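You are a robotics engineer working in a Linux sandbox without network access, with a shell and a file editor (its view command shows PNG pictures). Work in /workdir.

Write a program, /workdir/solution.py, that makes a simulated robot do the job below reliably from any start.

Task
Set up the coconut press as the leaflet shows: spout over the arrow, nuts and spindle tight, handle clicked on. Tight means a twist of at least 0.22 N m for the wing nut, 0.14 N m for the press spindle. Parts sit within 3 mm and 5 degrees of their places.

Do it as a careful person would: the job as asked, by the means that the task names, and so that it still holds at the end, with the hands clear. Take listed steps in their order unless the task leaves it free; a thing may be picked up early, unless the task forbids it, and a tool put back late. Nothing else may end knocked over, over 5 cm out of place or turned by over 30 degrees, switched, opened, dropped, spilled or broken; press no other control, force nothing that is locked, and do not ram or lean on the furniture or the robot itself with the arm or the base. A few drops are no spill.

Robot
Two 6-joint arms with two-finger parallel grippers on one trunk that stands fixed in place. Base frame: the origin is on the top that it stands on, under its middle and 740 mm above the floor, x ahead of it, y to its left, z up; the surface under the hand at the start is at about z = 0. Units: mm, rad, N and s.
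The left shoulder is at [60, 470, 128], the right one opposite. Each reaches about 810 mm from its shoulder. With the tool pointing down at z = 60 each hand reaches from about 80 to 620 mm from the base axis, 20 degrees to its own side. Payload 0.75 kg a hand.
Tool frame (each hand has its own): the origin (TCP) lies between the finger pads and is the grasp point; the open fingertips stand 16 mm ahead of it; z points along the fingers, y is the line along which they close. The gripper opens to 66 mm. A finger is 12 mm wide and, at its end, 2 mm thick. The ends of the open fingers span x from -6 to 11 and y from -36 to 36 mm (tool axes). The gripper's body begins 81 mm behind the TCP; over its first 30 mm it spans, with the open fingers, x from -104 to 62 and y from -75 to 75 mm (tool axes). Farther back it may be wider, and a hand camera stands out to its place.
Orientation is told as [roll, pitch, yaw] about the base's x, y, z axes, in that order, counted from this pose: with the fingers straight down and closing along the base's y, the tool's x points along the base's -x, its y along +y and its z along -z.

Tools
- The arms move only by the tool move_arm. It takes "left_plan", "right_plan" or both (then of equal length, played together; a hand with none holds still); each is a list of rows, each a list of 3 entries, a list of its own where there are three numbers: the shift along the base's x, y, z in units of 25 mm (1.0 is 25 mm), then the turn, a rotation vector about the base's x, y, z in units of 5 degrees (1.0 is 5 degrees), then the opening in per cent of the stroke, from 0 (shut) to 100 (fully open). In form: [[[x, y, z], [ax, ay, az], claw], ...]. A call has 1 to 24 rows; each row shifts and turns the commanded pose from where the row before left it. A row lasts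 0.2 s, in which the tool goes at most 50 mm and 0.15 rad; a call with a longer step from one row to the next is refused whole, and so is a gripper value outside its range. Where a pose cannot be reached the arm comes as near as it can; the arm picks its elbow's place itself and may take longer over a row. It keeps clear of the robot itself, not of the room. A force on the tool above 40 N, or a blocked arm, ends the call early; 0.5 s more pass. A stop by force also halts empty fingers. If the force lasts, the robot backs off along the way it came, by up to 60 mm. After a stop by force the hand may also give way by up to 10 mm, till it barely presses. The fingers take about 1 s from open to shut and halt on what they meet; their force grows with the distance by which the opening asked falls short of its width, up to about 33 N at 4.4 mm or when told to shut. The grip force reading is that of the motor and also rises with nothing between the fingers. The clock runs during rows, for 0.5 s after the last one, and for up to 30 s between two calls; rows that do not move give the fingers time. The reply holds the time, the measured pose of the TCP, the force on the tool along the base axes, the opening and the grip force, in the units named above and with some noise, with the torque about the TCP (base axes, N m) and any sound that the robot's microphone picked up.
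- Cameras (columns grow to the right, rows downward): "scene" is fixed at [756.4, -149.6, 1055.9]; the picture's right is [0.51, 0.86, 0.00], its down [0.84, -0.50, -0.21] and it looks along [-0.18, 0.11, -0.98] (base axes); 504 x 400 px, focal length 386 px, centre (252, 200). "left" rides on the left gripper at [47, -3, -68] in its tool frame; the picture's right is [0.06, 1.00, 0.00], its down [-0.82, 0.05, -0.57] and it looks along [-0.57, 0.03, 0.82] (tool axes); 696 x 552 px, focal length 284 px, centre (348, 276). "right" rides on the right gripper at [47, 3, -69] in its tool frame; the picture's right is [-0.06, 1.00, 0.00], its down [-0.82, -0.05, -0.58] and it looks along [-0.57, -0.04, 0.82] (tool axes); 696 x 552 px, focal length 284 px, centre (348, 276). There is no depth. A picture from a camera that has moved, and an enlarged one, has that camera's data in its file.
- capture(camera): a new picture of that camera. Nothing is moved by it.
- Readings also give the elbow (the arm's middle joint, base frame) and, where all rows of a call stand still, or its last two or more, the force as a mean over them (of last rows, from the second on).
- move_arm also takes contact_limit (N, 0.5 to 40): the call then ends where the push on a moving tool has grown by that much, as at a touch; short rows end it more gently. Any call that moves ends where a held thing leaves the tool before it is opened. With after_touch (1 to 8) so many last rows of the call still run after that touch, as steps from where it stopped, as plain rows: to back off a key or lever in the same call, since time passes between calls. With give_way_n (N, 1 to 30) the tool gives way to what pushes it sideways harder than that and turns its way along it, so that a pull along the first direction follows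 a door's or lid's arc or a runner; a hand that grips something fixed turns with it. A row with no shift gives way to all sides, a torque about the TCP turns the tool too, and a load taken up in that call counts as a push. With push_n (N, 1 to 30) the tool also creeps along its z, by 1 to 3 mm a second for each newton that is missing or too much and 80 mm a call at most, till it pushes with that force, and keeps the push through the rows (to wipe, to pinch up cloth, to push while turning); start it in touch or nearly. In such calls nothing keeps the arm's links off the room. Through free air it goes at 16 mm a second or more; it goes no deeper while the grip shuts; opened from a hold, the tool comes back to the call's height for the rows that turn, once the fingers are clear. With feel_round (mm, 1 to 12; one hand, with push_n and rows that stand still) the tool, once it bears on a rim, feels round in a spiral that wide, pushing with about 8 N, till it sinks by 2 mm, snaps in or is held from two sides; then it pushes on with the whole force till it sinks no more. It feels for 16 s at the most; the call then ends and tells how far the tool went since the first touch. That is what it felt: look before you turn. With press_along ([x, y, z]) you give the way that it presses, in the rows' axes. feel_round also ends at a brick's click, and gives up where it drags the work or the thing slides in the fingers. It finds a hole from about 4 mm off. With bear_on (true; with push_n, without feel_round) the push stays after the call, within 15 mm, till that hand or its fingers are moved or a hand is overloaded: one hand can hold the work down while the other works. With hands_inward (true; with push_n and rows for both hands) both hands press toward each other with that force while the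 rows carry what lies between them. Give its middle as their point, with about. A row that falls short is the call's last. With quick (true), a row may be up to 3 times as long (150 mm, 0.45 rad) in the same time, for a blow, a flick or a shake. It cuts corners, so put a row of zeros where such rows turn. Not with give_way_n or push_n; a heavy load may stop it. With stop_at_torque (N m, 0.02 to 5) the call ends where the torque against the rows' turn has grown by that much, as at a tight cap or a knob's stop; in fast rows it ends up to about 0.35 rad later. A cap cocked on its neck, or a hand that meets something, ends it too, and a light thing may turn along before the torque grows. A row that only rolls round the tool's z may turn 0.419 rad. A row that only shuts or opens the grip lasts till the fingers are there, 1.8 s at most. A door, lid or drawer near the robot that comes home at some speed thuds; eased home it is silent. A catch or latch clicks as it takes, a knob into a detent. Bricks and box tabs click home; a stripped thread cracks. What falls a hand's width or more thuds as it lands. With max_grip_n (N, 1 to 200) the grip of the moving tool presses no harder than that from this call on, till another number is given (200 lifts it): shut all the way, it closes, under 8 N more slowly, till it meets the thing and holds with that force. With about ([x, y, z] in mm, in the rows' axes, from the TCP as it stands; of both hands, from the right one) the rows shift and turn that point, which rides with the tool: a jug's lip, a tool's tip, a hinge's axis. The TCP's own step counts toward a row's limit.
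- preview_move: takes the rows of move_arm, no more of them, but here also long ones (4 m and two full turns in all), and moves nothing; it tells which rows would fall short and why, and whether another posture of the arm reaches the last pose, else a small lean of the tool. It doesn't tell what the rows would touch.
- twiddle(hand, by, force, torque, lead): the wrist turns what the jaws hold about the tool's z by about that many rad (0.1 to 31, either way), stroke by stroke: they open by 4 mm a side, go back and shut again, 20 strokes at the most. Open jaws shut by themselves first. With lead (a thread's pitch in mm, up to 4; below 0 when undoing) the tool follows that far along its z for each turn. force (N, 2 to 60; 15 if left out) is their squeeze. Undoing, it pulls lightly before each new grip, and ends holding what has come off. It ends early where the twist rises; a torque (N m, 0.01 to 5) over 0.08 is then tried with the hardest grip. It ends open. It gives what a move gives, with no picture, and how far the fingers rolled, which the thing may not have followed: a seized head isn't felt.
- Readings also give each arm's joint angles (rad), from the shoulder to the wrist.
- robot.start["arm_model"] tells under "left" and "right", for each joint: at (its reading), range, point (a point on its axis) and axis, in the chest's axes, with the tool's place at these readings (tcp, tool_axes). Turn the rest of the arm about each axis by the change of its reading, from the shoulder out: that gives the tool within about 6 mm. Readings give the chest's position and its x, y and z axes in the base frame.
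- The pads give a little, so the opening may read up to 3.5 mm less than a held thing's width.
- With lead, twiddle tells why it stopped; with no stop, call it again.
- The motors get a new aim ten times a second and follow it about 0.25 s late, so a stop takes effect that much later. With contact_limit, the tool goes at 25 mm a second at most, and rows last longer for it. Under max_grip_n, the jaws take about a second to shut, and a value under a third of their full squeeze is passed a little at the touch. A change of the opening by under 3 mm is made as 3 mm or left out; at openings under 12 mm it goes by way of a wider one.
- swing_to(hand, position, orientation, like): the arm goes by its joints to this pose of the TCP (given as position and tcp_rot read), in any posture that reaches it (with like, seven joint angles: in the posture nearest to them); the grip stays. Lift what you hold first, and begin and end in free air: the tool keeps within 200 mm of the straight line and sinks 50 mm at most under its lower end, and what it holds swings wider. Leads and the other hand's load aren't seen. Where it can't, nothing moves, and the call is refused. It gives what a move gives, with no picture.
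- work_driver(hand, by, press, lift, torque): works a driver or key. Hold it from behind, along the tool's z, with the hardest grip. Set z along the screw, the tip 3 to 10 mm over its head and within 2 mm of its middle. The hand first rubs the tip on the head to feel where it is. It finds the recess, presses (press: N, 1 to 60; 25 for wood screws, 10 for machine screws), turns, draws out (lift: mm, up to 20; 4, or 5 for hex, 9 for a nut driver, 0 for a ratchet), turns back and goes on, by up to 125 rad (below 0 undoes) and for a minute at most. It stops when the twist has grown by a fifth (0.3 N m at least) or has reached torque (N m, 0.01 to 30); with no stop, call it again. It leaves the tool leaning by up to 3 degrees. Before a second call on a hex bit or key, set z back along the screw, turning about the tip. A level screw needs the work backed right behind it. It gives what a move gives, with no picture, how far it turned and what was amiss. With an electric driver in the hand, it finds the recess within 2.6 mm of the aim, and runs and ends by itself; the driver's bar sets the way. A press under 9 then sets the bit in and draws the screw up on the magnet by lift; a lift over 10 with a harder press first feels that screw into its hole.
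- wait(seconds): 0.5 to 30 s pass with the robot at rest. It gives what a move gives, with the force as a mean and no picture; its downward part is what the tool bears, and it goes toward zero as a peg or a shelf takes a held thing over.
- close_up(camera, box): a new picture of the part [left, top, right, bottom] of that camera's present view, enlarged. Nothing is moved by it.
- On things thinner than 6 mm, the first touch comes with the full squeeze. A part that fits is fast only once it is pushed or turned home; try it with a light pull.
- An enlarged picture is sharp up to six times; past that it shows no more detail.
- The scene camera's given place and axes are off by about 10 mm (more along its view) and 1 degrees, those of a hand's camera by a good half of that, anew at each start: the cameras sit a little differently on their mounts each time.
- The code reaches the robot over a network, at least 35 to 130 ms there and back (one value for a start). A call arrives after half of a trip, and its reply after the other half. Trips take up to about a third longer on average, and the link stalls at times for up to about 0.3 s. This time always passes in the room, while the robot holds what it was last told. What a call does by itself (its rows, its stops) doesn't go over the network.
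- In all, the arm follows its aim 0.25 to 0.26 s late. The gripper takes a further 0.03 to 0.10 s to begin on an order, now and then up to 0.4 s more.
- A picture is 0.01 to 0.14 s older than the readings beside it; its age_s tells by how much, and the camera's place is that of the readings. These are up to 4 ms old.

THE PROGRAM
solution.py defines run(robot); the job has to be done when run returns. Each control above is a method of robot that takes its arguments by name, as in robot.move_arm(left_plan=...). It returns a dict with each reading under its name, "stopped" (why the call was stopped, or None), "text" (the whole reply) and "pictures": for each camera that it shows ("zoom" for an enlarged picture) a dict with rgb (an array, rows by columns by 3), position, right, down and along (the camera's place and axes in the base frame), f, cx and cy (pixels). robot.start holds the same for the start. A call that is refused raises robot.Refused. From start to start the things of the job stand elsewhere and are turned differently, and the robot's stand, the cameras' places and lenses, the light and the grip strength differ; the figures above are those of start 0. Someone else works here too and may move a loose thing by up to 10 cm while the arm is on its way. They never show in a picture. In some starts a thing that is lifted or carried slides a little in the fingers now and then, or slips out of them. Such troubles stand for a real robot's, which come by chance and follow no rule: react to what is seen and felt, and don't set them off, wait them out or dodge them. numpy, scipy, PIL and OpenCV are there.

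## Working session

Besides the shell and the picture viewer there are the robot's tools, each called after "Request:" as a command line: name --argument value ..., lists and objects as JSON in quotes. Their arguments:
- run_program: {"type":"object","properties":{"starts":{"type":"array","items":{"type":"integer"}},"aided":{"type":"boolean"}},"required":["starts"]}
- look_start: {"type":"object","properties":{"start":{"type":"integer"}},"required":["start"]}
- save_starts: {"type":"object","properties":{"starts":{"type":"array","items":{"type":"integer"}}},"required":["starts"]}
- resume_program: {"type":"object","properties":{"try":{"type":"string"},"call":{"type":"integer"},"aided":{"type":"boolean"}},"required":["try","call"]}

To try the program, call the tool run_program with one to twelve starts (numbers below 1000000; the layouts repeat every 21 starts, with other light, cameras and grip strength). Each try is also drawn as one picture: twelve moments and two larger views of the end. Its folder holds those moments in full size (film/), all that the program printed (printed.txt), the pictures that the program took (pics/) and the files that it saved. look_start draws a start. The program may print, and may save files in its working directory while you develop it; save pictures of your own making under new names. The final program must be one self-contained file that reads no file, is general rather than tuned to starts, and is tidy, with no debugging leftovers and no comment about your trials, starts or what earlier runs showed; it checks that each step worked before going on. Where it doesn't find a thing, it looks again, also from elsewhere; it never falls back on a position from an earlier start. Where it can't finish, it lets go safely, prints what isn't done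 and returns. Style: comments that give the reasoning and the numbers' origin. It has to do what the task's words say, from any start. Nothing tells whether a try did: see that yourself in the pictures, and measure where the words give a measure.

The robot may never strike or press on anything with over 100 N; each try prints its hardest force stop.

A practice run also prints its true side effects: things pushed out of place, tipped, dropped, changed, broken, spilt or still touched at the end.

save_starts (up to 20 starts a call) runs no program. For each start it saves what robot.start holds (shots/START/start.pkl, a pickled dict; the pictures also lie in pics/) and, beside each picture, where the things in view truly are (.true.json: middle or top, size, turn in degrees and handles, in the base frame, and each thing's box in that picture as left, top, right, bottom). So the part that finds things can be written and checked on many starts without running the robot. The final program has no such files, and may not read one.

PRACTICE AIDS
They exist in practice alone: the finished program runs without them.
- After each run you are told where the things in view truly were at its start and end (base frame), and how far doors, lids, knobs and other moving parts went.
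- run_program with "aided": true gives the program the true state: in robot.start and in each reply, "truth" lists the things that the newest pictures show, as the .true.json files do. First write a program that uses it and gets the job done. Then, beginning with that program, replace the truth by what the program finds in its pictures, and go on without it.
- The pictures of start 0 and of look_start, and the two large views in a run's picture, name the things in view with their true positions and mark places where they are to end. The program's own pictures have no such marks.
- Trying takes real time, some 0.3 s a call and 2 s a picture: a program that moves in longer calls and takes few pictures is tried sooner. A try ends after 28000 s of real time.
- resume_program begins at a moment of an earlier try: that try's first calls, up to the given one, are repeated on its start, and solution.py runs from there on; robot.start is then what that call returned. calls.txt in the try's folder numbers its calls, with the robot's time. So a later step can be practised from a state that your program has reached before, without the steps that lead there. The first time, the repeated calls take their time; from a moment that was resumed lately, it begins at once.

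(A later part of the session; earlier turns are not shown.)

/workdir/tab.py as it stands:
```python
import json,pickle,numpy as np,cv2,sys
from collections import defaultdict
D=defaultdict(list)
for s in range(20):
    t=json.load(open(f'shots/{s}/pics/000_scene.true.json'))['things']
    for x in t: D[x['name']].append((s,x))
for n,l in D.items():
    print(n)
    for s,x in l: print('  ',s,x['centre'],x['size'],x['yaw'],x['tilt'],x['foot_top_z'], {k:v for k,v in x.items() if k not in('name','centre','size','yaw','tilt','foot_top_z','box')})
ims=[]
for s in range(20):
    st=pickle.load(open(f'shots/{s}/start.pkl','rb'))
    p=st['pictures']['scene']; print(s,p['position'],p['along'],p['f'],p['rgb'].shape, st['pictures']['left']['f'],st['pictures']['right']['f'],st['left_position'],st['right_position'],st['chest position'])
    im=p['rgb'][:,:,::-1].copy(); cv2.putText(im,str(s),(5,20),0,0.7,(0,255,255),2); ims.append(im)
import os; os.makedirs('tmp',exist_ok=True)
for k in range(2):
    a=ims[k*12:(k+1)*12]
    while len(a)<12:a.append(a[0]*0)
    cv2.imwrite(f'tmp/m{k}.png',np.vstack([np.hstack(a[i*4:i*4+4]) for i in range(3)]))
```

Request:
run_program --starts '[2]' --aided true

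```text
start 2: the program ran to its end; ended at 1 s after 15 calls; force stops 0; side effects: none; picture: runs/004_start2/film.png
truly, at the start (base frame, mm): coconut press base middle [511.0, 13.0, 80.0], turned 89.0 degrees; drip pan middle [574.0, -207.0, 23.0], turned -103.0 degrees; pierced basket middle [416.0, -317.0, 45.0], turned 13.0 degrees; grated coconut bundle middle [552.0, -352.0, 38.0], turned 175.0 degrees; pressing plate middle [639.0, -368.0, 28.0], turned -70.0 degrees; cross beam middle [630.0, 260.0, 41.0], turned 87.0 degrees; wing nut middle [548.0, 199.0, 40.0], turned 87.0 degrees; wing nut middle [551.0, 274.0, 40.0], turned 87.0 degrees; press spindle middle [474.0, 347.0, 49.0], turned 87.0 degrees; red press handle middle [449.0, 238.0, 37.0], turned 87.0 degrees; coconut press leaflet middle [172.0, 21.0, 133.0], turned 91.0 degrees; press parts rack middle [531.0, 285.0, 15.0], turned 87.0 degrees
truly, at the end (base frame, mm): coconut press base middle [511.0, 13.0, 80.0], turned 89.0 degrees; drip pan middle [574.0, -207.0, 23.0], turned -103.0 degrees; pierced basket middle [416.0, -317.0, 45.0], turned 13.0 degrees; grated coconut bundle middle [552.0, -352.0, 38.0], turned 175.0 degrees; pressing plate middle [639.0, -368.0, 28.0], turned -70.0 degrees; cross beam middle [630.0, 260.0, 41.0], turned 87.0 degrees; wing nut middle [548.0, 199.0, 40.0], turned 87.0 degrees; wing nut middle [551.0, 274.0, 40.0], turned 87.0 degrees; press spindle middle [474.0, 347.0, 49.0], turned 87.0 degrees; red press handle middle [449.0, 238.0, 37.0], turned 87.0 degrees; coconut press leaflet middle [172.0, 21.0, 133.0], turned 91.0 degrees; press parts rack middle [531.0, 285.0, 15.0], turned 87.0 degrees
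centre': [449.0, 238.0, 37.0], 'size': [120.0, 24.0, 16.0], 'yaw': 87.0, 'tilt': 0, 'foot_top_z': [29.0, 45.0]}
{'name': 'coconut press leaflet', 'centre': [172.0, 21.0, 133.0], 'size': [420.0, 193.0, 265.0], 'yaw': 91.0, 'tilt': 0, 'foot_top_z': [0.0, 265.0]}
{'name': 'press parts rack', 'centre': [531.0, 285.0, 15.0], 'size': [260.0, 300.0, 29.0], 'yaw': 87.0, 'tilt': 0, 'foot_top_z': [0.0, 29.0]}
[{"name": "coconut press base", "centre": [511.0, 13.0, 80.0], "size": [200.0, 140.0, 160.0], "yaw": 89.0, "tilt": 0, "foot_top_z": [0.0, 160.0]}, {"name": "drip pan", "centre": [574.0, -207.0, 23.0], "size": [104.0, 133.0, 26.0], "yaw": -103.0, "tilt": 0, "foot_top_z": [10.0, 36.0]}, {"name": "pier
coconut press base [276, 146, 373, 242] (400, 504, 3) 1609.3 -50.1 225.0 ['stopped', 'text', '4.17 times; it has an f, cx and cy of its own', 'truth', 'pictures']
drip pan [252, 207, 328, 283] (400, 504, 3) 2032.8 52.0 -36.8 ['stopped', 'text', '5.26 times; it has an f, cx and cy of its own', 'truth', 'pictures']
pierced basket [201, 204, 251, 254] (400, 504, 3) 3089.9 460.0 -32.0 ['stopped', 'text', '8.00 times; it has an f, cx and cy of its own', 'truth', 'pictures']
grated coconut bundle [222, 234, 272, 284] (400, 504, 3) 3089.9 292.0 -272.0 ['stopped', 'text', '8.00 times; it has an f, cx and cy of its own', 'truth', 'pictures']
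pressing plate [239, 257, 289, 307] (400, 504, 3) 3089.9 156.0 -456.0 ['stopped', 'text', '8.00 times; it has an f, cx and cy of its own', 'truth', 'pictures']
cross beam [356, 151, 438, 234] (400, 504, 3) 1861.4 -446.8 236.1 ['stopped', 'text', '4.82 times; it has an f, cx and cy of its own', 'truth', 'pictures']
wing nut [341, 164, 391, 214] (400, 504, 3) 3089.9 -660.0 288.0 ['stopped', 'text', '8.00 times; it has an f, cx and cy of its own', 'truth', 'pictures']
wing nut [354, 158, 404, 208] (400, 504, 3) 3089.9 -764.0 336.0 ['stopped', 'text', '8.00 times; it has an f, cx and cy of its own', 'truth', 'pictures']
press spindle [348, 142, 398, 192] (400, 504, 3) 3089.9 -716.0 464.0 ['stopped', 'text', '8.00 times; it has an f, cx and cy of its own', 'truth', 'pictures']
red press handle [321, 147, 379, 205] (400, 504, 3) 2663.7 -423.9 365.5 ['stopped', 'text', '6.90 times; it has an f, cx and cy of its own', 'truth', 'pictures']
coconut press leaflet [176, 64, 338, 226] (400, 504, 3) 953.7 239.7 335.8 ['stopped', 'text', '2.47 times; it has an f, cx and cy of its own', 'truth', 'pictures']
2.47 times; it has an f, cx and cy of its own
```

```bash
cd /workdir; ls runs/004_start2/pics; cat > mont.py <<'E'
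import sys,cv2,numpy as np
# usage: mont.py out cols scale files...
out,cols,sc=sys.argv[1],int(sys.argv[2]),float(sys.argv[3])
ims=[]
for f in sys.argv[4:]:
    im=cv2.imread(f); im=cv2.resize(im,None,fx=sc,fy=sc,interpolation=cv2.INTER_CUBIC if sc>1 else cv2.INTER_AREA)
    cv2.putText(im,f.split('/')[-1][:-4],(3,14),0,0.45,(0,255,255),1); ims.append(im)
H=max(i.shape[0] for i in ims);W=max(i.shape[1] for i in ims)
rows=(len(ims)+cols-1)//cols
M=np.zeros((H*rows,W*cols,3),np.uint8)
for k,im in enumerate(ims): M[k//cols*H:k//cols*H+im.shape[0],k%cols*W:k%cols*W+im.shape[1]]=im
cv2.imwrite(out,M)
E
cd runs/004_start2/pics; python3 /workdir/mont.py /workdir/tmp/a.png 4 1 00[1-9]_zoom.png 01[01]_zoom.png;  python3 /workdir/mont.py /workdir/tmp/b.png 2 2 01[2-5]_zoom.png
```

```text
000_left.json
000_left.png
000_right.json
000_right.png
000_scene.json
000_scene.png
001_zoom.json
001_zoom.png
002_zoom.json
002_zoom.png
003_zoom.json
003_zoom.png
004_zoom.json
004_zoom.png
005_zoom.json
005_zoom.png
006_zoom.json
006_zoom.png
007_zoom.json
007_zoom.png
008_zoom.json
008_zoom.png
009_zoom.json
009_zoom.png
010_zoom.json
010_zoom.png
011_zoom.json
011_zoom.png
012_zoom.json
012_zoom.png
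013_zoom.json
013_zoom.png
014_zoom.json
014_zoom.png
015_zoom.json
015_zoom.png
```

View /workdir/tmp/a.png

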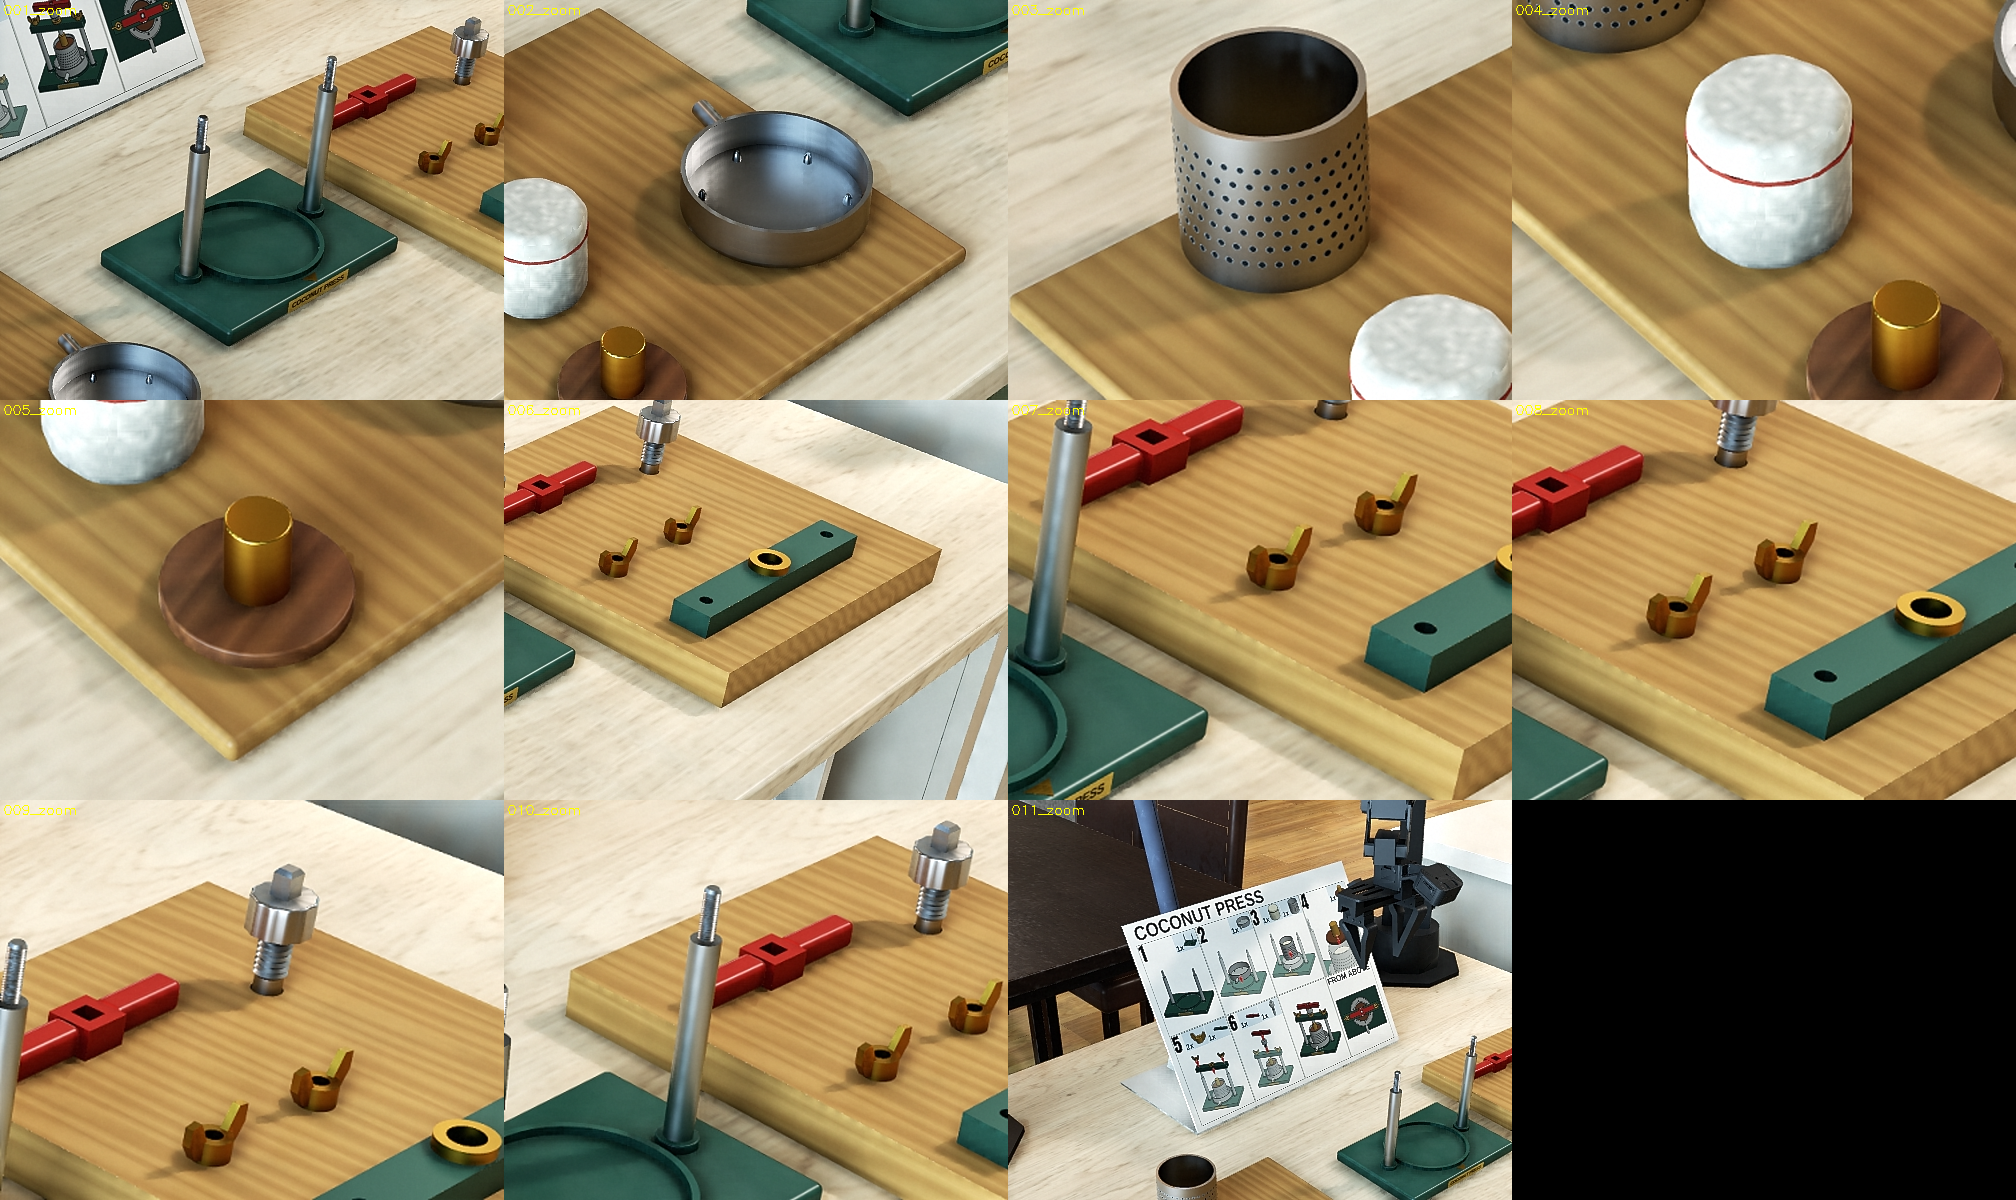

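View /workdir/tmp/b.png

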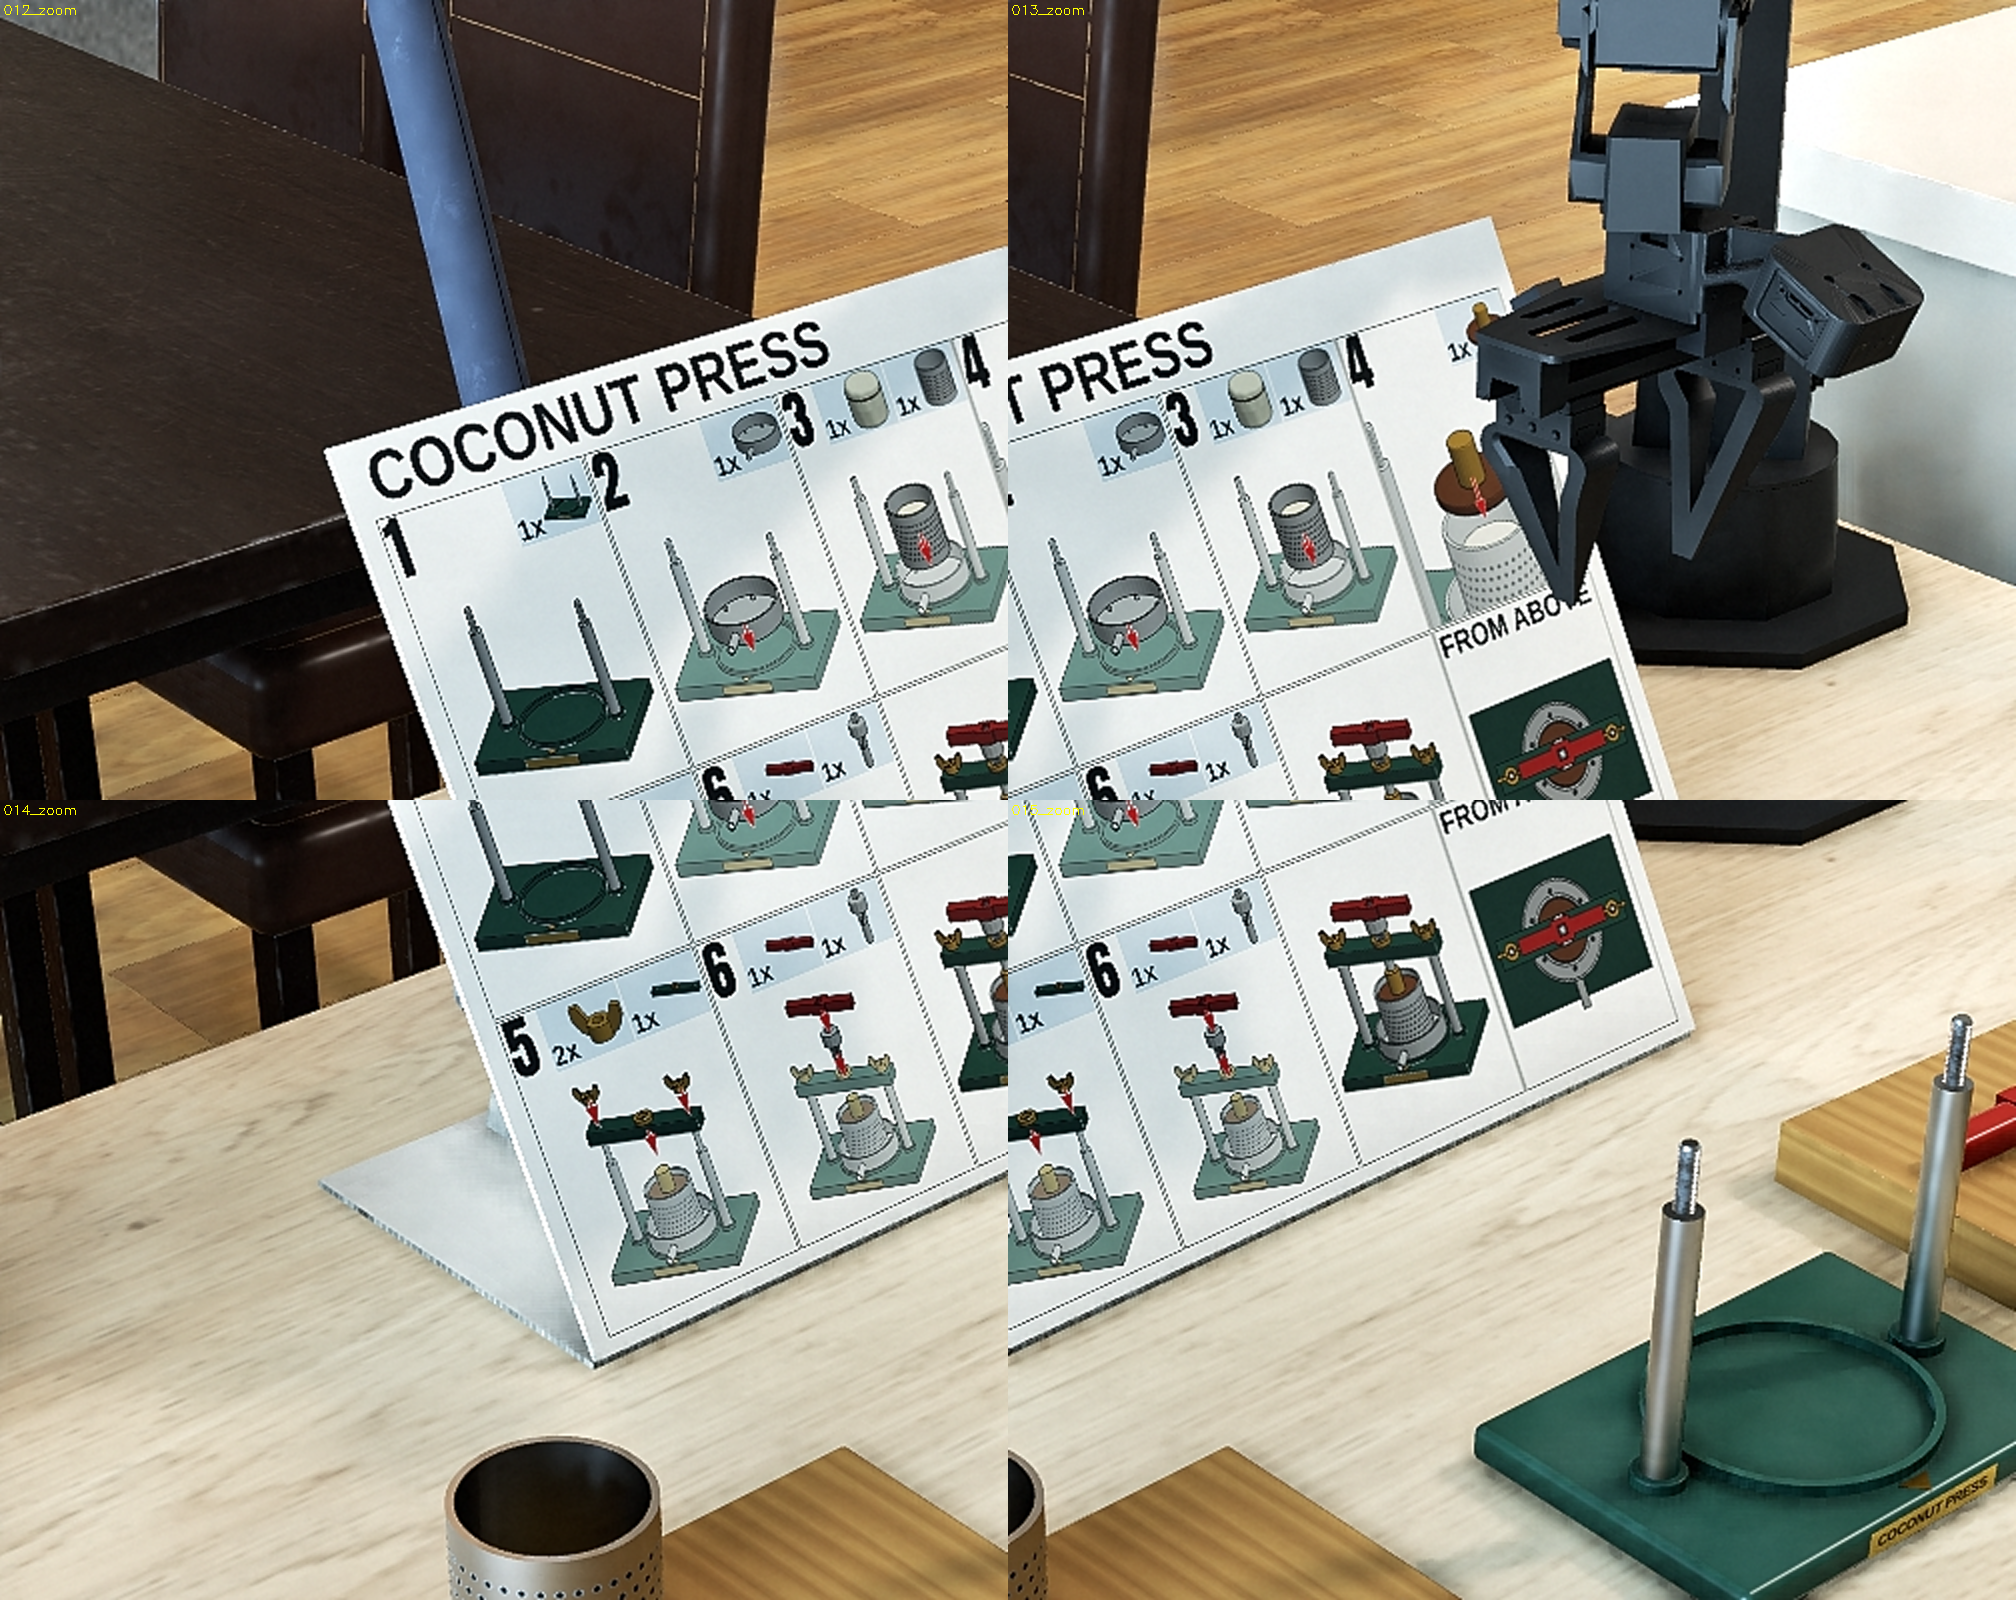

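```bash
cd /workdir
cat > solution.py <<'E'
import numpy as np, cv2
def run(robot):
    s=robot.start
    def show(o,h='left',tag=''):
        print(tag,o['time'],o[h+'_position'],o[h+'_tcp_rot'],o[h+'_ft_force'],o[h+'_torque'],o[h+'_finger_gap'],o[h+'_finger_force'],o['stopped'],list(o.get('pictures',{}).keys()))
    def mv(rows,tag='',**k):
        o=robot.move_arm(left_plan=[[[r[0]/25,r[1]/25,r[2]/25],[0,0,0],r[3] if len(r)>3 else 100] for r in rows],**k)
        show(o,tag=tag); return o
    show(s)
    o=mv([[25,0,0]]*2,'x+50'); print(o['text'])
    mv([[0,0,0]],'zero')
    mv([[0,0,0]],'zero')
    for i in range(8): mv([[1,0,0]],'x+1')
    for i in range(10): mv([[-1,0,0]],'x-1')
    for i in range(6): mv([[0,0,1]],'z+1')
    o=robot.wait(seconds=1); show(o); print(o['text'])
    print(robot.preview_move(left_plan=[[[4,-6,0],[0,0,0],100]])['text'])
E
```

```text
(no output)
```

Request:
run_program --starts '[0]'

```text
start 0: the program ran to its end; ended at 23 s after 29 calls; force stops 0; side effects: none; picture: runs/005_start0/film.png
truly, at the start (base frame, mm): coconut press base middle [500.0, 50.0, 80.0], turned 90.0 degrees; drip pan middle [614.0, -185.0, 23.0], turned 90.0 degrees; pierced basket middle [363.0, -310.0, 40.0], turned 53.0 degrees; grated coconut bundle middle [635.0, -81.0, 28.0], turned 158.0 degrees; pressing plate middle [571.0, -330.0, 28.0], turned -142.0 degrees; cross beam middle [639.0, 299.0, 41.0], turned 84.0 degrees; wing nut middle [553.0, 243.0, 40.0], turned 84.0 degrees; wing nut middle [561.0, 318.0, 40.0], turned 84.0 degrees; press spindle middle [489.0, 396.0, 49.0], turned 84.0 degrees; red press handle middle [457.0, 289.0, 37.0], turned 84.0 degrees; coconut press leaflet middle [186.0, 49.0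, 133.0], turned 89.0 degrees; press parts rack middle [542.0, 330.0, 15.0], turned 84.0 degrees; press parts board middle [544.0, -240.0, 5.0], turned 90.0 degrees
truly, at the end (base frame, mm): coconut press base middle [500.0, 50.0, 80.0], turned 90.0 degrees; drip pan middle [614.0, -185.0, 23.0], turned 90.0 degrees; pierced basket middle [363.0, -310.0, 40.0], turned 53.0 degrees; grated coconut bundle middle [635.0, -81.0, 28.0], turned 158.0 degrees; pressing plate middle [571.0, -330.0, 28.0], turned -142.0 degrees; cross beam middle [639.0, 299.0, 41.0], turned 84.0 degrees; wing nut middle [553.0, 243.0, 40.0], turned 84.0 degrees; wing nut middle [561.0, 318.0, 40.0], turned 84.0 degrees; press spindle middle [489.0, 396.0, 49.0], turned 84.0 degrees; red press handle middle [457.0, 289.0, 37.0], turned 84.0 degrees; press parts rack middle [542.0, 330.0, 15.0], turned 84.0 degrees; coconut press leaflet middle [186.0, 49.0, 133.0], turned 89.0 degrees; press parts board middle [544.0, -240.0, 5.0], turned 90.0 degrees
] [0.019, 0.021, -0.005] [2.9, -1.2, 1.3] [-0.01, 0.03, 0.02] 65.9 0.1 None []
x-1 11.7 [415.7, 209.5, 217.3] [0.019, 0.021, -0.005] [3.4, -1.8, 1.4] [0.0, 0.06, -0.01] 65.9 0.1 None []
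x-1 12.5 [415.3, 209.7, 215.8] [0.021, 0.024, -0.005] [2.9, -2.4, 0.9] [-0.02, -0.02, -0.03] 65.9 0.1 None []
x-1 13.2 [414.9, 210.0, 215.2] [0.021, 0.026, -0.006] [4.4, -2.2, 2.8] [0.03, 0.03, -0.02] 65.9 0.0 None []
x-1 14.0 [414.3, 210.2, 213.7] [0.025, 0.029, -0.005] [4.9, -3.2, 2.2] [-0.02, 0.04, -0.05] 65.9 0.1 None []
x-1 14.8 [413.5, 210.9, 213.1] [0.025, 0.029, -0.005] [4.2, -3.2, 0.8] [0.03, 0.04, -0.05] 65.9 0.0 None []
x-1 15.6 [412.7, 211.6, 212.6] [0.025, 0.029, -0.003] [4.4, -3.5, 1.9] [0.01, 0.04, -0.05] 65.9 0.0 None []
x-1 16.3 [411.3, 211.4, 212.9] [0.025, 0.029, -0.003] [3.8, -3.3, 1.5] [0.0, 0.02, -0.02] 65.9 0.0 None []
z+1 17.1 [411.3, 211.4, 212.9] [0.025, 0.029, -0.003] [3.5, -2.1, 0.9] [-0.01, -0.02, -0.04] 65.9 0.0 None []
z+1 18.1 [410.4, 211.6, 213.2] [0.026, 0.033, -0.004] [2.7, -1.2, 0.0] [0.01, 0.0, -0.02] 65.9 0.0 None []
z+1 18.8 [410.3, 211.3, 214.1] [0.023, 0.031, -0.004] [1.3, -1.1, -0.4] [-0.01, -0.02, -0.06] 65.9 0.1 None []
z+1 19.6 [410.2, 211.4, 214.1] [0.023, 0.033, -0.004] [1.5, -1.1, -0.9] [0.0, -0.06, 0.0] 65.9 0.1 None []
z+1 20.4 [409.5, 211.8, 214.7] [0.024, 0.035, -0.004] [1.4, -0.4, -0.5] [0.01, -0.05, -0.01] 65.9 0.1 None []
z+1 21.1 [409.1, 212.1, 214.7] [0.027, 0.037, -0.004] [0.3, -0.3, -2.1] [0.01, -0.04, -0.04] 65.9 0.1 None []
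 22.7 [409.1, 212.1, 214.7] [0.027, 0.037, -0.004] [0.0, -0.4, -2.4] [0.02, -0.04, -0.05] 65.9 0.0 None []
time: 22.7
left_position: [409.1, 212.1, 214.7]
left_tcp_rot: [0.027, 0.037, -0.004]
left_ft_force: [0.0, -0.4, -2.4]
left_mean force: [-0.2, 0.51, -2.01]
left_torque: [0.02, -0.04, -0.05]
left_finger_gap: 65.9
left_finger_force: 0.0
left_joint angles: [0.635, 0.291, 0.0, 1.225, 0.0, 1.67, 0.63]
left_elbow: [174.8, 385.1, 397.8]
right_position: [323.1, -139.2, 219.2]
right_tcp_rot: [-0.018, 0.014, 0.009]
right_ft_force: [-0.4, 1.1, 0.0]
right_mean force: [0.12, 0.32, 0.29]
right_torque: [-0.06, 0.0, 0.0]
right_finger_gap: 65.9
right_finger_force: 0.0
right_joint angles: [0.899, 0.234, 0.0, 1.295, 0.002, 1.635, 0.89]
right_elbow: [139.0, -370.1, 406.1]
chest position: [0.2, 0.1, 127.9]
chest axes: [[1.0, 0.0, 0.0], [0.0, 1.0, 0.0], [0.0, 0.0, 1.0]]
left hand would fall short: row 1 (row 1: the arm is stretched; short by 86.0 mm and 0.0 rad; no clear posture reaches the last pose from here)
```

```bash
cd /workdir; d=$(ls -d runs/* | tail -1); cat $d/printed.txt; ls $d/pics; cat $d/calls.txt | head -5
```

```text
 0.0 [360.4, 211.1, 219.2] [0.016, 0.017, -0.004] [-0.2, -1.2, 0.8] [0.01, 0.01, -0.01] 65.9 0.0 None ['scene', 'right', 'left']
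x+50 1.0 [406.0, 211.7, 217.9] [0.021, 0.023, -0.002] [-4.2, 2.8, -2.0] [-0.02, 0.0, 0.03] 65.9 0.0 None []
time: 1.0
left_position: [406.0, 211.7, 217.9]
left_tcp_rot: [0.021, 0.023, -0.002]
left_ft_force: [-4.2, 2.8, -2.0]
left_torque: [-0.02, 0.0, 0.03]
left_finger_gap: 65.9
left_finger_force: 0.0
left_joint angles: [0.642, 0.274, 0.0, 1.239, -0.002, 1.658, 0.641]
left_elbow: [171.0, 387.0, 401.0]
right_position: [323.1, -139.2, 219.2]
right_tcp_rot: [-0.018, 0.014, 0.009]
right_ft_force: [-0.1, 0.2, -0.1]
right_torque: [-0.06, -0.02, -0.02]
right_finger_gap: 65.9
right_finger_force: 0.1
right_joint angles: [0.899, 0.234, 0.0, 1.295, 0.002, 1.635, 0.89]
right_elbow: [139.0, -370.1, 406.1]
left joints allow a turn about the tool's z of: [3.665, -2.269]
chest position: [0.2, 0.1, 127.9]
chest axes: [[1.0, 0.0, 0.0], [0.0, 1.0, 0.0], [0.0, 0.0, 1.0]]
zero 1.7 [406.5, 211.3, 218.4] [0.019, 0.023, -0.002] [-4.4, 2.4, -1.8] [-0.05, -0.02, 0.03] 65.9 0.1 None []
zero 2.5 [406.5, 211.3, 218.4] [0.019, 0.023, -0.002] [-4.4, 3.1, -1.7] [-0.06, -0.02, 0.02] 65.9 0.0 None []
x+1 3.3 [407.5, 210.4, 218.1] [0.019, 0.023, -0.004] [-5.0, 2.6, -3.0] [-0.04, -0.03, 0.04] 65.9 0.1 None []
x+1 4.0 [408.5, 210.6, 218.2] [0.019, 0.023, -0.005] [-4.6, 2.5, -2.2] [-0.03, -0.04, 0.06] 65.9 0.1 None []
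x+1 4.8 [409.9, 210.6, 218.8] [0.019, 0.023, -0.005] [-4.4, 2.5, -1.9] [-0.06, -0.03, 0.03] 65.9 0.1 None []
x+1 5.6 [411.2, 210.3, 218.2] [0.019, 0.023, -0.005] [-3.8, 2.6, -2.2] [-0.03, 0.0, 0.03] 65.9 0.1 None []
x+1 6.3 [412.6, 209.9, 218.8] [0.019, 0.023, -0.005] [-3.6, 2.3, -1.5] [-0.01, -0.03, 0.07] 65.9 0.0 None []
x+1 7.1 [413.0, 210.2, 218.5] [0.019, 0.023, -0.005] [-4.1, 2.4, -1.8] [-0.01, 0.03, 0.04] 65.9 0.0 None []
x+1 7.9 [413.9, 210.1, 217.3] [0.019, 0.023, -0.005] [-4.7, 3.3, -2.6] [0.0, 0.03, 0.05] 65.9 0.1 None []
x+1 8.6 [415.4, 209.9, 217.5] [0.019, 0.023, -0.005] [-3.5, 3.0, -2.0] [-0.03, -0.03, 0.01] 65.9 0.0 None []
x-1 9.4 [415.4, 209.8, 217.6] [0.019, 0.023, -0.005] [-0.5, -0.5, 1.1] [0.01, 0.04, 0.04] 65.9 0.0 None []
x-1 10.2 [415.4, 209.8, 217.6] [0.019, 0.023, -0.005] [-0.3, -0.1, -0.1] [0.02, 0.09, 0.0] 65.9 0.1 None []
x-1 10.9 [415.7, 209.6, 217.6] [0.019, 0.021, -0.005] [2.9, -1.2, 1.3] [-0.01, 0.03, 0.02] 65.9 0.1 None []
x-1 11.7 [415.7, 209.5, 217.3] [0.019, 0.021, -0.005] [3.4, -1.8, 1.4] [0.0, 0.06, -0.01] 65.9 0.1 None []
x-1 12.5 [415.3, 209.7, 215.8] [0.021, 0.024, -0.005] [2.9, -2.4, 0.9] [-0.02, -0.02, -0.03] 65.9 0.1 None []
x-1 13.2 [414.9, 210.0, 215.2] [0.021, 0.026, -0.006] [4.4, -2.2, 2.8] [0.03, 0.03, -0.02] 65.9 0.0 None []
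x-1 14.0 [414.3, 210.2, 213.7] [0.025, 0.029, -0.005] [4.9, -3.2, 2.2] [-0.02, 0.04, -0.05] 65.9 0.1 None []
x-1 14.8 [413.5, 210.9, 213.1] [0.025, 0.029, -0.005] [4.2, -3.2, 0.8] [0.03, 0.04, -0.05] 65.9 0.0 None []
x-1 15.6 [412.7, 211.6, 212.6] [0.025, 0.029, -0.003] [4.4, -3.5, 1.9] [0.01, 0.04, -0.05] 65.9 0.0 None []
x-1 16.3 [411.3, 211.4, 212.9] [0.025, 0.029, -0.003] [3.8, -3.3, 1.5] [0.0, 0.02, -0.02] 65.9 0.0 None []
z+1 17.1 [411.3, 211.4, 212.9] [0.025, 0.029, -0.003] [3.5, -2.1, 0.9] [-0.01, -0.02, -0.04] 65.9 0.0 None []
z+1 18.1 [410.4, 211.6, 213.2] [0.026, 0.033, -0.004] [2.7, -1.2, 0.0] [0.01, 0.0, -0.02] 65.9 0.0 None []
z+1 18.8 [410.3, 211.3, 214.1] [0.023, 0.031, -0.004] [1.3, -1.1, -0.4] [-0.01, -0.02, -0.06] 65.9 0.1 None []
z+1 19.6 [410.2, 211.4, 214.1] [0.023, 0.033, -0.004] [1.5, -1.1, -0.9] [0.0, -0.06, 0.0] 65.9 0.1 None []
z+1 20.4 [409.5, 211.8, 214.7] [0.024, 0.035, -0.004] [1.4, -0.4, -0.5] [0.01, -0.05, -0.01] 65.9 0.1 None []
z+1 21.1 [409.1, 212.1, 214.7] [0.027, 0.037, -0.004] [0.3, -0.3, -2.1] [0.01, -0.04, -0.04] 65.9 0.1 None []
 22.7 [409.1, 212.1, 214.7] [0.027, 0.037, -0.004] [0.0, -0.4, -2.4] [0.02, -0.04, -0.05] 65.9 0.0 None []
time: 22.7
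left_position: [409.1, 212.1, 214.7]
left_tcp_rot: [0.027, 0.037, -0.004]
left_ft_force: [0.0, -0.4, -2.4]
left_mean force: [-0.2, 0.51, -2.01]
left_torque: [0.02, -0.04, -0.05]
left_finger_gap: 65.9
left_finger_force: 0.0
left_joint angles: [0.635, 0.291, 0.0, 1.225, 0.0, 1.67, 0.63]
left_elbow: [174.8, 385.1, 397.8]
right_position: [323.1, -139.2, 219.2]
right_tcp_rot: [-0.018, 0.014, 0.009]
right_ft_force: [-0.4, 1.1, 0.0]
right_mean force: [0.12, 0.32, 0.29]
right_torque: [-0.06, 0.0, 0.0]
right_finger_gap: 65.9
right_finger_force: 0.0
right_joint angles: [0.899, 0.234, 0.0, 1.295, 0.002, 1.635, 0.89]
right_elbow: [139.0, -370.1, 406.1]
chest position: [0.2, 0.1, 127.9]
chest axes: [[1.0, 0.0, 0.0], [0.0, 1.0, 0.0], [0.0, 0.0, 1.0]]
left hand would fall short: row 1 (row 1: the arm is stretched; short by 86.0 mm and 0.0 rad; no clear posture reaches the last pose from here)
000_left.json
000_left.png
000_right.json
000_right.png
000_scene.json
000_scene.png
1 1.0 s move_arm
2 1.7 s move_arm
3 2.5 s move_arm
4 3.3 s move_arm
5 4.0 s move_arm
```

```bash
cd /workdir; mkdir -p dev; cat > dev/lib0.py <<'E'
import numpy as np, cv2, pickle
from scipy.spatial.transform import Rotation as Rot
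np.set_printoptions(precision=2,suppress=True,linewidth=160)
R0=np.diag([-1.,1,-1])
def rv(v): return Rot.from_rotvec(np.asarray(v,float)).as_matrix()
def vr(R): return Rot.from_matrix(R).as_rotvec()
def rpy2R(a): return Rot.from_euler('xyz',a).as_matrix()@R0
def R2rpy(R): return Rot.from_matrix(R@R0).as_euler('xyz')
def Rz(d): return rv([0,0,np.radians(d)])
SH={'left':np.array([60,470,128.]),'right':np.array([60,-470,128.])}
def ori(h,p,yaw,tilt):
    "fingers down, yaw in deg, then leaned outward (away from the shoulder) by tilt"
    d=np.array(p[:2])-SH[h][:2]; d/=np.linalg.norm(d)
    ax=np.array([d[1],-d[0],0])
    return rv(ax*np.radians(tilt))@Rz(yaw)@R0
def azim(h,p): return np.degrees(np.arctan2(p[1]-SH[h][1],p[0]-SH[h][0]))
class Bot:
    def __init__(s,robot):
        s.r=robot; s.o=robot.start; s.cmd={}; s.g={'left':100,'right':100}; s.log=[]
        for h in('left','right'):
            s.cmd[h]=s.pose(h); s.g[h]=min(100,s.o[h+'_finger_gap']/0.659)
    def pose(s,h): return np.array(s.o[h+'_position']),rpy2R(s.o[h+'_tcp_rot'])
    def show(s,h,tag=''):
        o=s.o; print(tag,h,'t',o['time'],o[h+'_position'],np.degrees(o[h+'_tcp_rot']).round(1),'F',o[h+'_ft_force'],o[h+'_torque'],'gap',o[h+'_finger_gap'],o[h+'_finger_force'],o['stopped'] or '', 'cmd-act',(s.cmd[h][0]-s.pose(h)[0]).round(1))
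    def go(s,h,p=None,R=None,g=None,step=30,hold=0,tag=None,**k):
        p0,R0_=s.cmd[h]; p=p0 if p is None else np.array(p,float); R=R0_ if R is None else R
        if g is not None: s.g[h]=g
        w=vr(R@R0_.T); n=int(max(1,np.ceil(np.linalg.norm(p-p0)/step),np.ceil(np.linalg.norm(w)/0.12)))
        rows=[[list((p-p0)/n/25),list(np.degrees(w)/n/5),s.g[h]]]*n+[[[0,0,0],[0,0,0],s.g[h]]]*hold
        for i in range(0,len(rows),24):
            s.o=s.r.move_arm(**{h+'_plan':rows[i:i+24]},**k)
            if s.o['stopped']: break
        s.cmd[h]=(p,R)
        if s.o['stopped']: print(s.o['text'].split('\n')[0:2],s.o['stopped']); s.cmd[h]=s.pose(h)
        if tag is not None: s.show(h,tag)
        return s.o
    def rel(s,h,d,**k): return s.go(h,s.cmd[h][0]+np.array(d,float),**k)
    def snap(s,cam,box=None,name=None):
        o=s.r.capture(camera=cam) if box is None else s.r.close_up(camera=cam,box=[int(b) for b in box])
        p=dict(o['pictures']['zoom' if box is not None else cam])
        p.update(cam=cam,name=name,truth=o.get('truth'),read={k:v for k,v in s.o.items() if k not in('pictures','text','truth')})
        s.log.append(p); return p
    def save(s): pickle.dump(s.log,open('log.pkl','wb'))
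def proj(p,P):
    d=np.asarray(P,float)-p['position']; z=d@p['along']
    return np.stack([p['cx']+p['f']*(d@p['right'])/z,p['cy']+p['f']*(d@p['down'])/z],-1)
def truth(o):
    T={}
    for t in o['truth']: T.setdefault(t['name'],[]).append(t)
    return T
E
cat > dev/t1.py <<'E'
def run(robot):
    b=Bot(robot); T=truth(robot.start)
    B=T['coconut press base'][0]; c=np.array(B['centre']); c[2]=0
    u=Rz(B['yaw'])[:,0]
    h='left'
    post=c+72*u
    def at(p,z): return np.array([p[0],p[1],z])
    a=azim(h,post)
    b.go(h,at(post,230)+[-60,40,0],ori(h,post,a,20),tag='view',hold=2); b.snap(h)
    b.go(h,at(post,190),ori(h,post,a,30),tag='above',hold=2); b.snap(h)
    sc=robot.start['pictures']['scene']; uv=proj(sc,at(post,150))
    box=[uv[0]-50,uv[1]-40,uv[0]+50,uv[1]+40]
    b.snap('scene',box)
    b.go(h,at(post,125),tag='down',step=10,hold=2); b.snap(h); b.snap('scene',box)
    b.go(h,g=0,hold=4,tag='grip'); b.snap(h)
    for i in range(10):
        b.rel(h,[-3,1.5,0],tag='pull')
        if abs(b.o[h+'_ft_force'][0])>20: break
    b.snap(h); p=b.snap('scene'); print(truth(p)['coconut press base'])
    b.go(h,g=100,hold=4,tag='open')
    b.rel(h,[0,0,80],tag='up')
    b.save()
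E
cat dev/lib0.py dev/t1.py > solution.py
```

```text
(no output)
```

Request:
run_program --starts '[2]' --aided true

```text
start 2: the program ran to its end; ended at 20 s after 24 calls; force stops 0; side effects: none; picture: runs/006_start2/film.png
truly, at the start (base frame, mm): coconut press base middle [511.0, 13.0, 80.0], turned 89.0 degrees; drip pan middle [574.0, -207.0, 23.0], turned -103.0 degrees; pierced basket middle [416.0, -317.0, 45.0], turned 13.0 degrees; grated coconut bundle middle [552.0, -352.0, 38.0], turned 175.0 degrees; pressing plate middle [639.0, -368.0, 28.0], turned -70.0 degrees; cross beam middle [630.0, 260.0, 41.0], turned 87.0 degrees; wing nut middle [548.0, 199.0, 40.0], turned 87.0 degrees; wing nut middle [551.0, 274.0, 40.0], turned 87.0 degrees; press spindle middle [474.0, 347.0, 49.0], turned 87.0 degrees; red press handle middle [449.0, 238.0, 37.0], turned 87.0 degrees; coconut press leaflet middle [172.0, 21.0, 133.0], turned 91.0 degrees; press parts rack middle [531.0, 285.0, 15.0], turned 87.0 degrees
truly, at the end (base frame, mm): coconut press base middle [503.0, 22.0, 80.0], turned 95.0 degrees; drip pan middle [574.0, -207.0, 23.0], turned -103.0 degrees; pierced basket middle [416.0, -317.0, 45.0], turned 13.0 degrees; grated coconut bundle middle [552.0, -352.0, 38.0], turned 175.0 degrees; pressing plate middle [639.0, -368.0, 28.0], turned -70.0 degrees; cross beam middle [630.0, 260.0, 41.0], turned 87.0 degrees; wing nut middle [548.0, 199.0, 40.0], turned 87.0 degrees; wing nut middle [551.0, 274.0, 40.0], turned 87.0 degrees; press spindle middle [474.0, 347.0, 49.0], turned 87.0 degrees; red press handle middle [449.0, 238.0, 37.0], turned 87.0 degrees; press parts rack middle [531.0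, 285.0, 15.0], turned 87.0 degrees; coconut press leaflet middle [172.0, 21.0, 133.0], turned 91.0 degrees; press parts board middle [530.0, -285.0, 5.0], turned 90.0 degrees
view left t 2.4 [453.3, 124.5, 223.1] [ -0.9 -18.9 -40.3] F [5.5, -4.1, 1.2] [0.06, 0.06, 0.05] gap 65.9 0.0  cmd-act [-1.   0.5  6.9]
above left t 4.0 [507.5, 86.0, 186.9] [ -1.2 -28.8 -40.5] F [-4.8, 4.0, -0.9] [0.11, 0.08, 0.06] gap 65.9 0.1  cmd-act [ 4.8 -1.   3.1]
down left t 6.5 [509.8, 84.8, 129.1] [ -1.3 -29.9 -40.3] F [-0.6, -0.2, 2.8] [0.01, 0.02, 0.04] gap 65.9 0.1  cmd-act [ 2.5  0.2 -4.1]
grip left t 8.7 [514.9, 92.1, 127.3] [ -1.3 -29.8 -39.5] F [2.3, 0.8, 1.7] [0.06, 0.07, 0.01] gap 14.6 33.5  cmd-act [-2.6 -7.1 -2.3]
pull left t 9.5 [514.9, 92.2, 127.2] [ -1.3 -30.1 -39.5] F [4.7, -0.3, 6.4] [-0.1, 0.36, -0.18] gap 14.6 33.3  cmd-act [-5.6 -5.7 -2.2]
pull left t 10.3 [514.8, 92.4, 127.1] [ -1.2 -30.7 -39.5] F [10.5, -5.5, 4.1] [-0.15, 0.26, -0.17] gap 14.6 32.7  cmd-act [-8.5 -4.4 -2.1]
pull left t 11.0 [514.9, 92.6, 126.8] [ -1.2 -31.3 -39.5] F [16.0, -10.8, 2.8] [-0.26, 0.26, -0.17] gap 14.6 33.4  cmd-act [-11.6  -3.1  -1.8]
pull left t 11.8 [513.4, 93.6, 126.7] [ -1.1 -31.5 -39.6] F [17.6, -13.2, 2.5] [-0.04, -0.01, 0.0] gap 14.6 33.5  cmd-act [-13.1  -2.6  -1.7]
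pull left t 12.5 [509.3, 96.1, 126.3] [ -1.1 -31.2 -39.6] F [17.0, -11.6, 1.5] [-0.02, -0.02, -0.04] gap 14.8 32.6  cmd-act [-12.   -3.6  -1.3]
pull left t 13.3 [507.0, 97.5, 126.1] [ -1.  -31.3 -39.7] F [17.6, -11.2, 0.6] [-0.02, 0.0, -0.07] gap 14.6 32.9  cmd-act [-12.7  -3.5  -1.1]
pull left t 14.0 [504.2, 99.3, 126.0] [ -1.  -31.3 -39.6] F [18.1, -11.5, 1.8] [0.03, 0.14, -0.03] gap 14.6 32.8  cmd-act [-12.9  -3.8  -1. ]
pull left t 14.8 [502.1, 100.7, 126.1] [ -1.  -31.3 -39.5] F [18.0, -12.0, 1.3] [-0.03, 0.0, 0.02] gap 14.6 33.3  cmd-act [-13.8  -3.7  -1.1]
pull left t 15.6 [499.0, 102.4, 125.9] [ -1.1 -31.2 -39.4] F [19.0, -11.5, -0.3] [-0.04, 0.11, -0.02] gap 14.6 32.7  cmd-act [-13.7  -3.9  -0.9]
pull left t 16.3 [496.3, 104.0, 125.9] [ -1.2 -31.2 -39.3] F [18.1, -12.2, 0.7] [-0.07, 0.09, -0.01] gap 14.6 33.5  cmd-act [-14.   -4.   -0.9]
[{'name': 'coconut press base', 'centre': [503.0, 22.0, 80.0], 'size': [200.0, 140.0, 160.0], 'yaw': 95.0, 'tilt': 0, 'foot_top_z': [0.0, 160.0]}]
open left t 18.6 [481.3, 102.2, 115.0] [ -1.1 -28.6 -40.6] F [2.4, -2.5, 0.5] [0.01, -0.04, -0.02] gap 65.9 0.1  cmd-act [ 1.  -2.2 10. ]
up left t 19.7 [481.5, 101.7, 188.2] [ -1.  -27.9 -40.8] F [1.1, 0.2, -2.0] [-0.04, -0.05, -0.08] gap 65.9 0.2  cmd-act [ 0.8 -1.7 16.8]
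```

```bash
cd /workdir; d=$(ls -d runs/* | tail -1); head -8 $d/printed.txt; ls $d $d/pics/*.png; python3 mont.py tmp/a.png 4 0.7 $(ls $d/pics/*.png | tail -n +4)
```

```text
view left t 2.4 [453.3, 124.5, 223.1] [ -0.9 -18.9 -40.3] F [5.5, -4.1, 1.2] [0.06, 0.06, 0.05] gap 65.9 0.0  cmd-act [-1.   0.5  6.9]
above left t 4.0 [507.5, 86.0, 186.9] [ -1.2 -28.8 -40.5] F [-4.8, 4.0, -0.9] [0.11, 0.08, 0.06] gap 65.9 0.1  cmd-act [ 4.8 -1.   3.1]
down left t 6.5 [509.8, 84.8, 129.1] [ -1.3 -29.9 -40.3] F [-0.6, -0.2, 2.8] [0.01, 0.02, 0.04] gap 65.9 0.1  cmd-act [ 2.5  0.2 -4.1]
grip left t 8.7 [514.9, 92.1, 127.3] [ -1.3 -29.8 -39.5] F [2.3, 0.8, 1.7] [0.06, 0.07, 0.01] gap 14.6 33.5  cmd-act [-2.6 -7.1 -2.3]
pull left t 9.5 [514.9, 92.2, 127.2] [ -1.3 -30.1 -39.5] F [4.7, -0.3, 6.4] [-0.1, 0.36, -0.18] gap 14.6 33.3  cmd-act [-5.6 -5.7 -2.2]
pull left t 10.3 [514.8, 92.4, 127.1] [ -1.2 -30.7 -39.5] F [10.5, -5.5, 4.1] [-0.15, 0.26, -0.17] gap 14.6 32.7  cmd-act [-8.5 -4.4 -2.1]
pull left t 11.0 [514.9, 92.6, 126.8] [ -1.2 -31.3 -39.5] F [16.0, -10.8, 2.8] [-0.26, 0.26, -0.17] gap 14.6 33.4  cmd-act [-11.6  -3.1  -1.8]
pull left t 11.8 [513.4, 93.6, 126.7] [ -1.1 -31.5 -39.6] F [17.6, -13.2, 2.5] [-0.04, -0.01, 0.0] gap 14.6 33.5  cmd-act [-13.1  -2.6  -1.7]
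runs/006_start2/pics/000_left.png
runs/006_start2/pics/000_right.png
runs/006_start2/pics/000_scene.png
runs/006_start2/pics/002_left.png
runs/006_start2/pics/004_left.png
runs/006_start2/pics/005_zoom.png
runs/006_start2/pics/008_left.png
runs/006_start2/pics/009_zoom.png
runs/006_start2/pics/011_left.png
runs/006_start2/pics/023_left.png
runs/006_start2/pics/024_scene.png

runs/006_start2:
calls.txt
film
film.png
log.pkl
pics
printed.txt
solution.py
```

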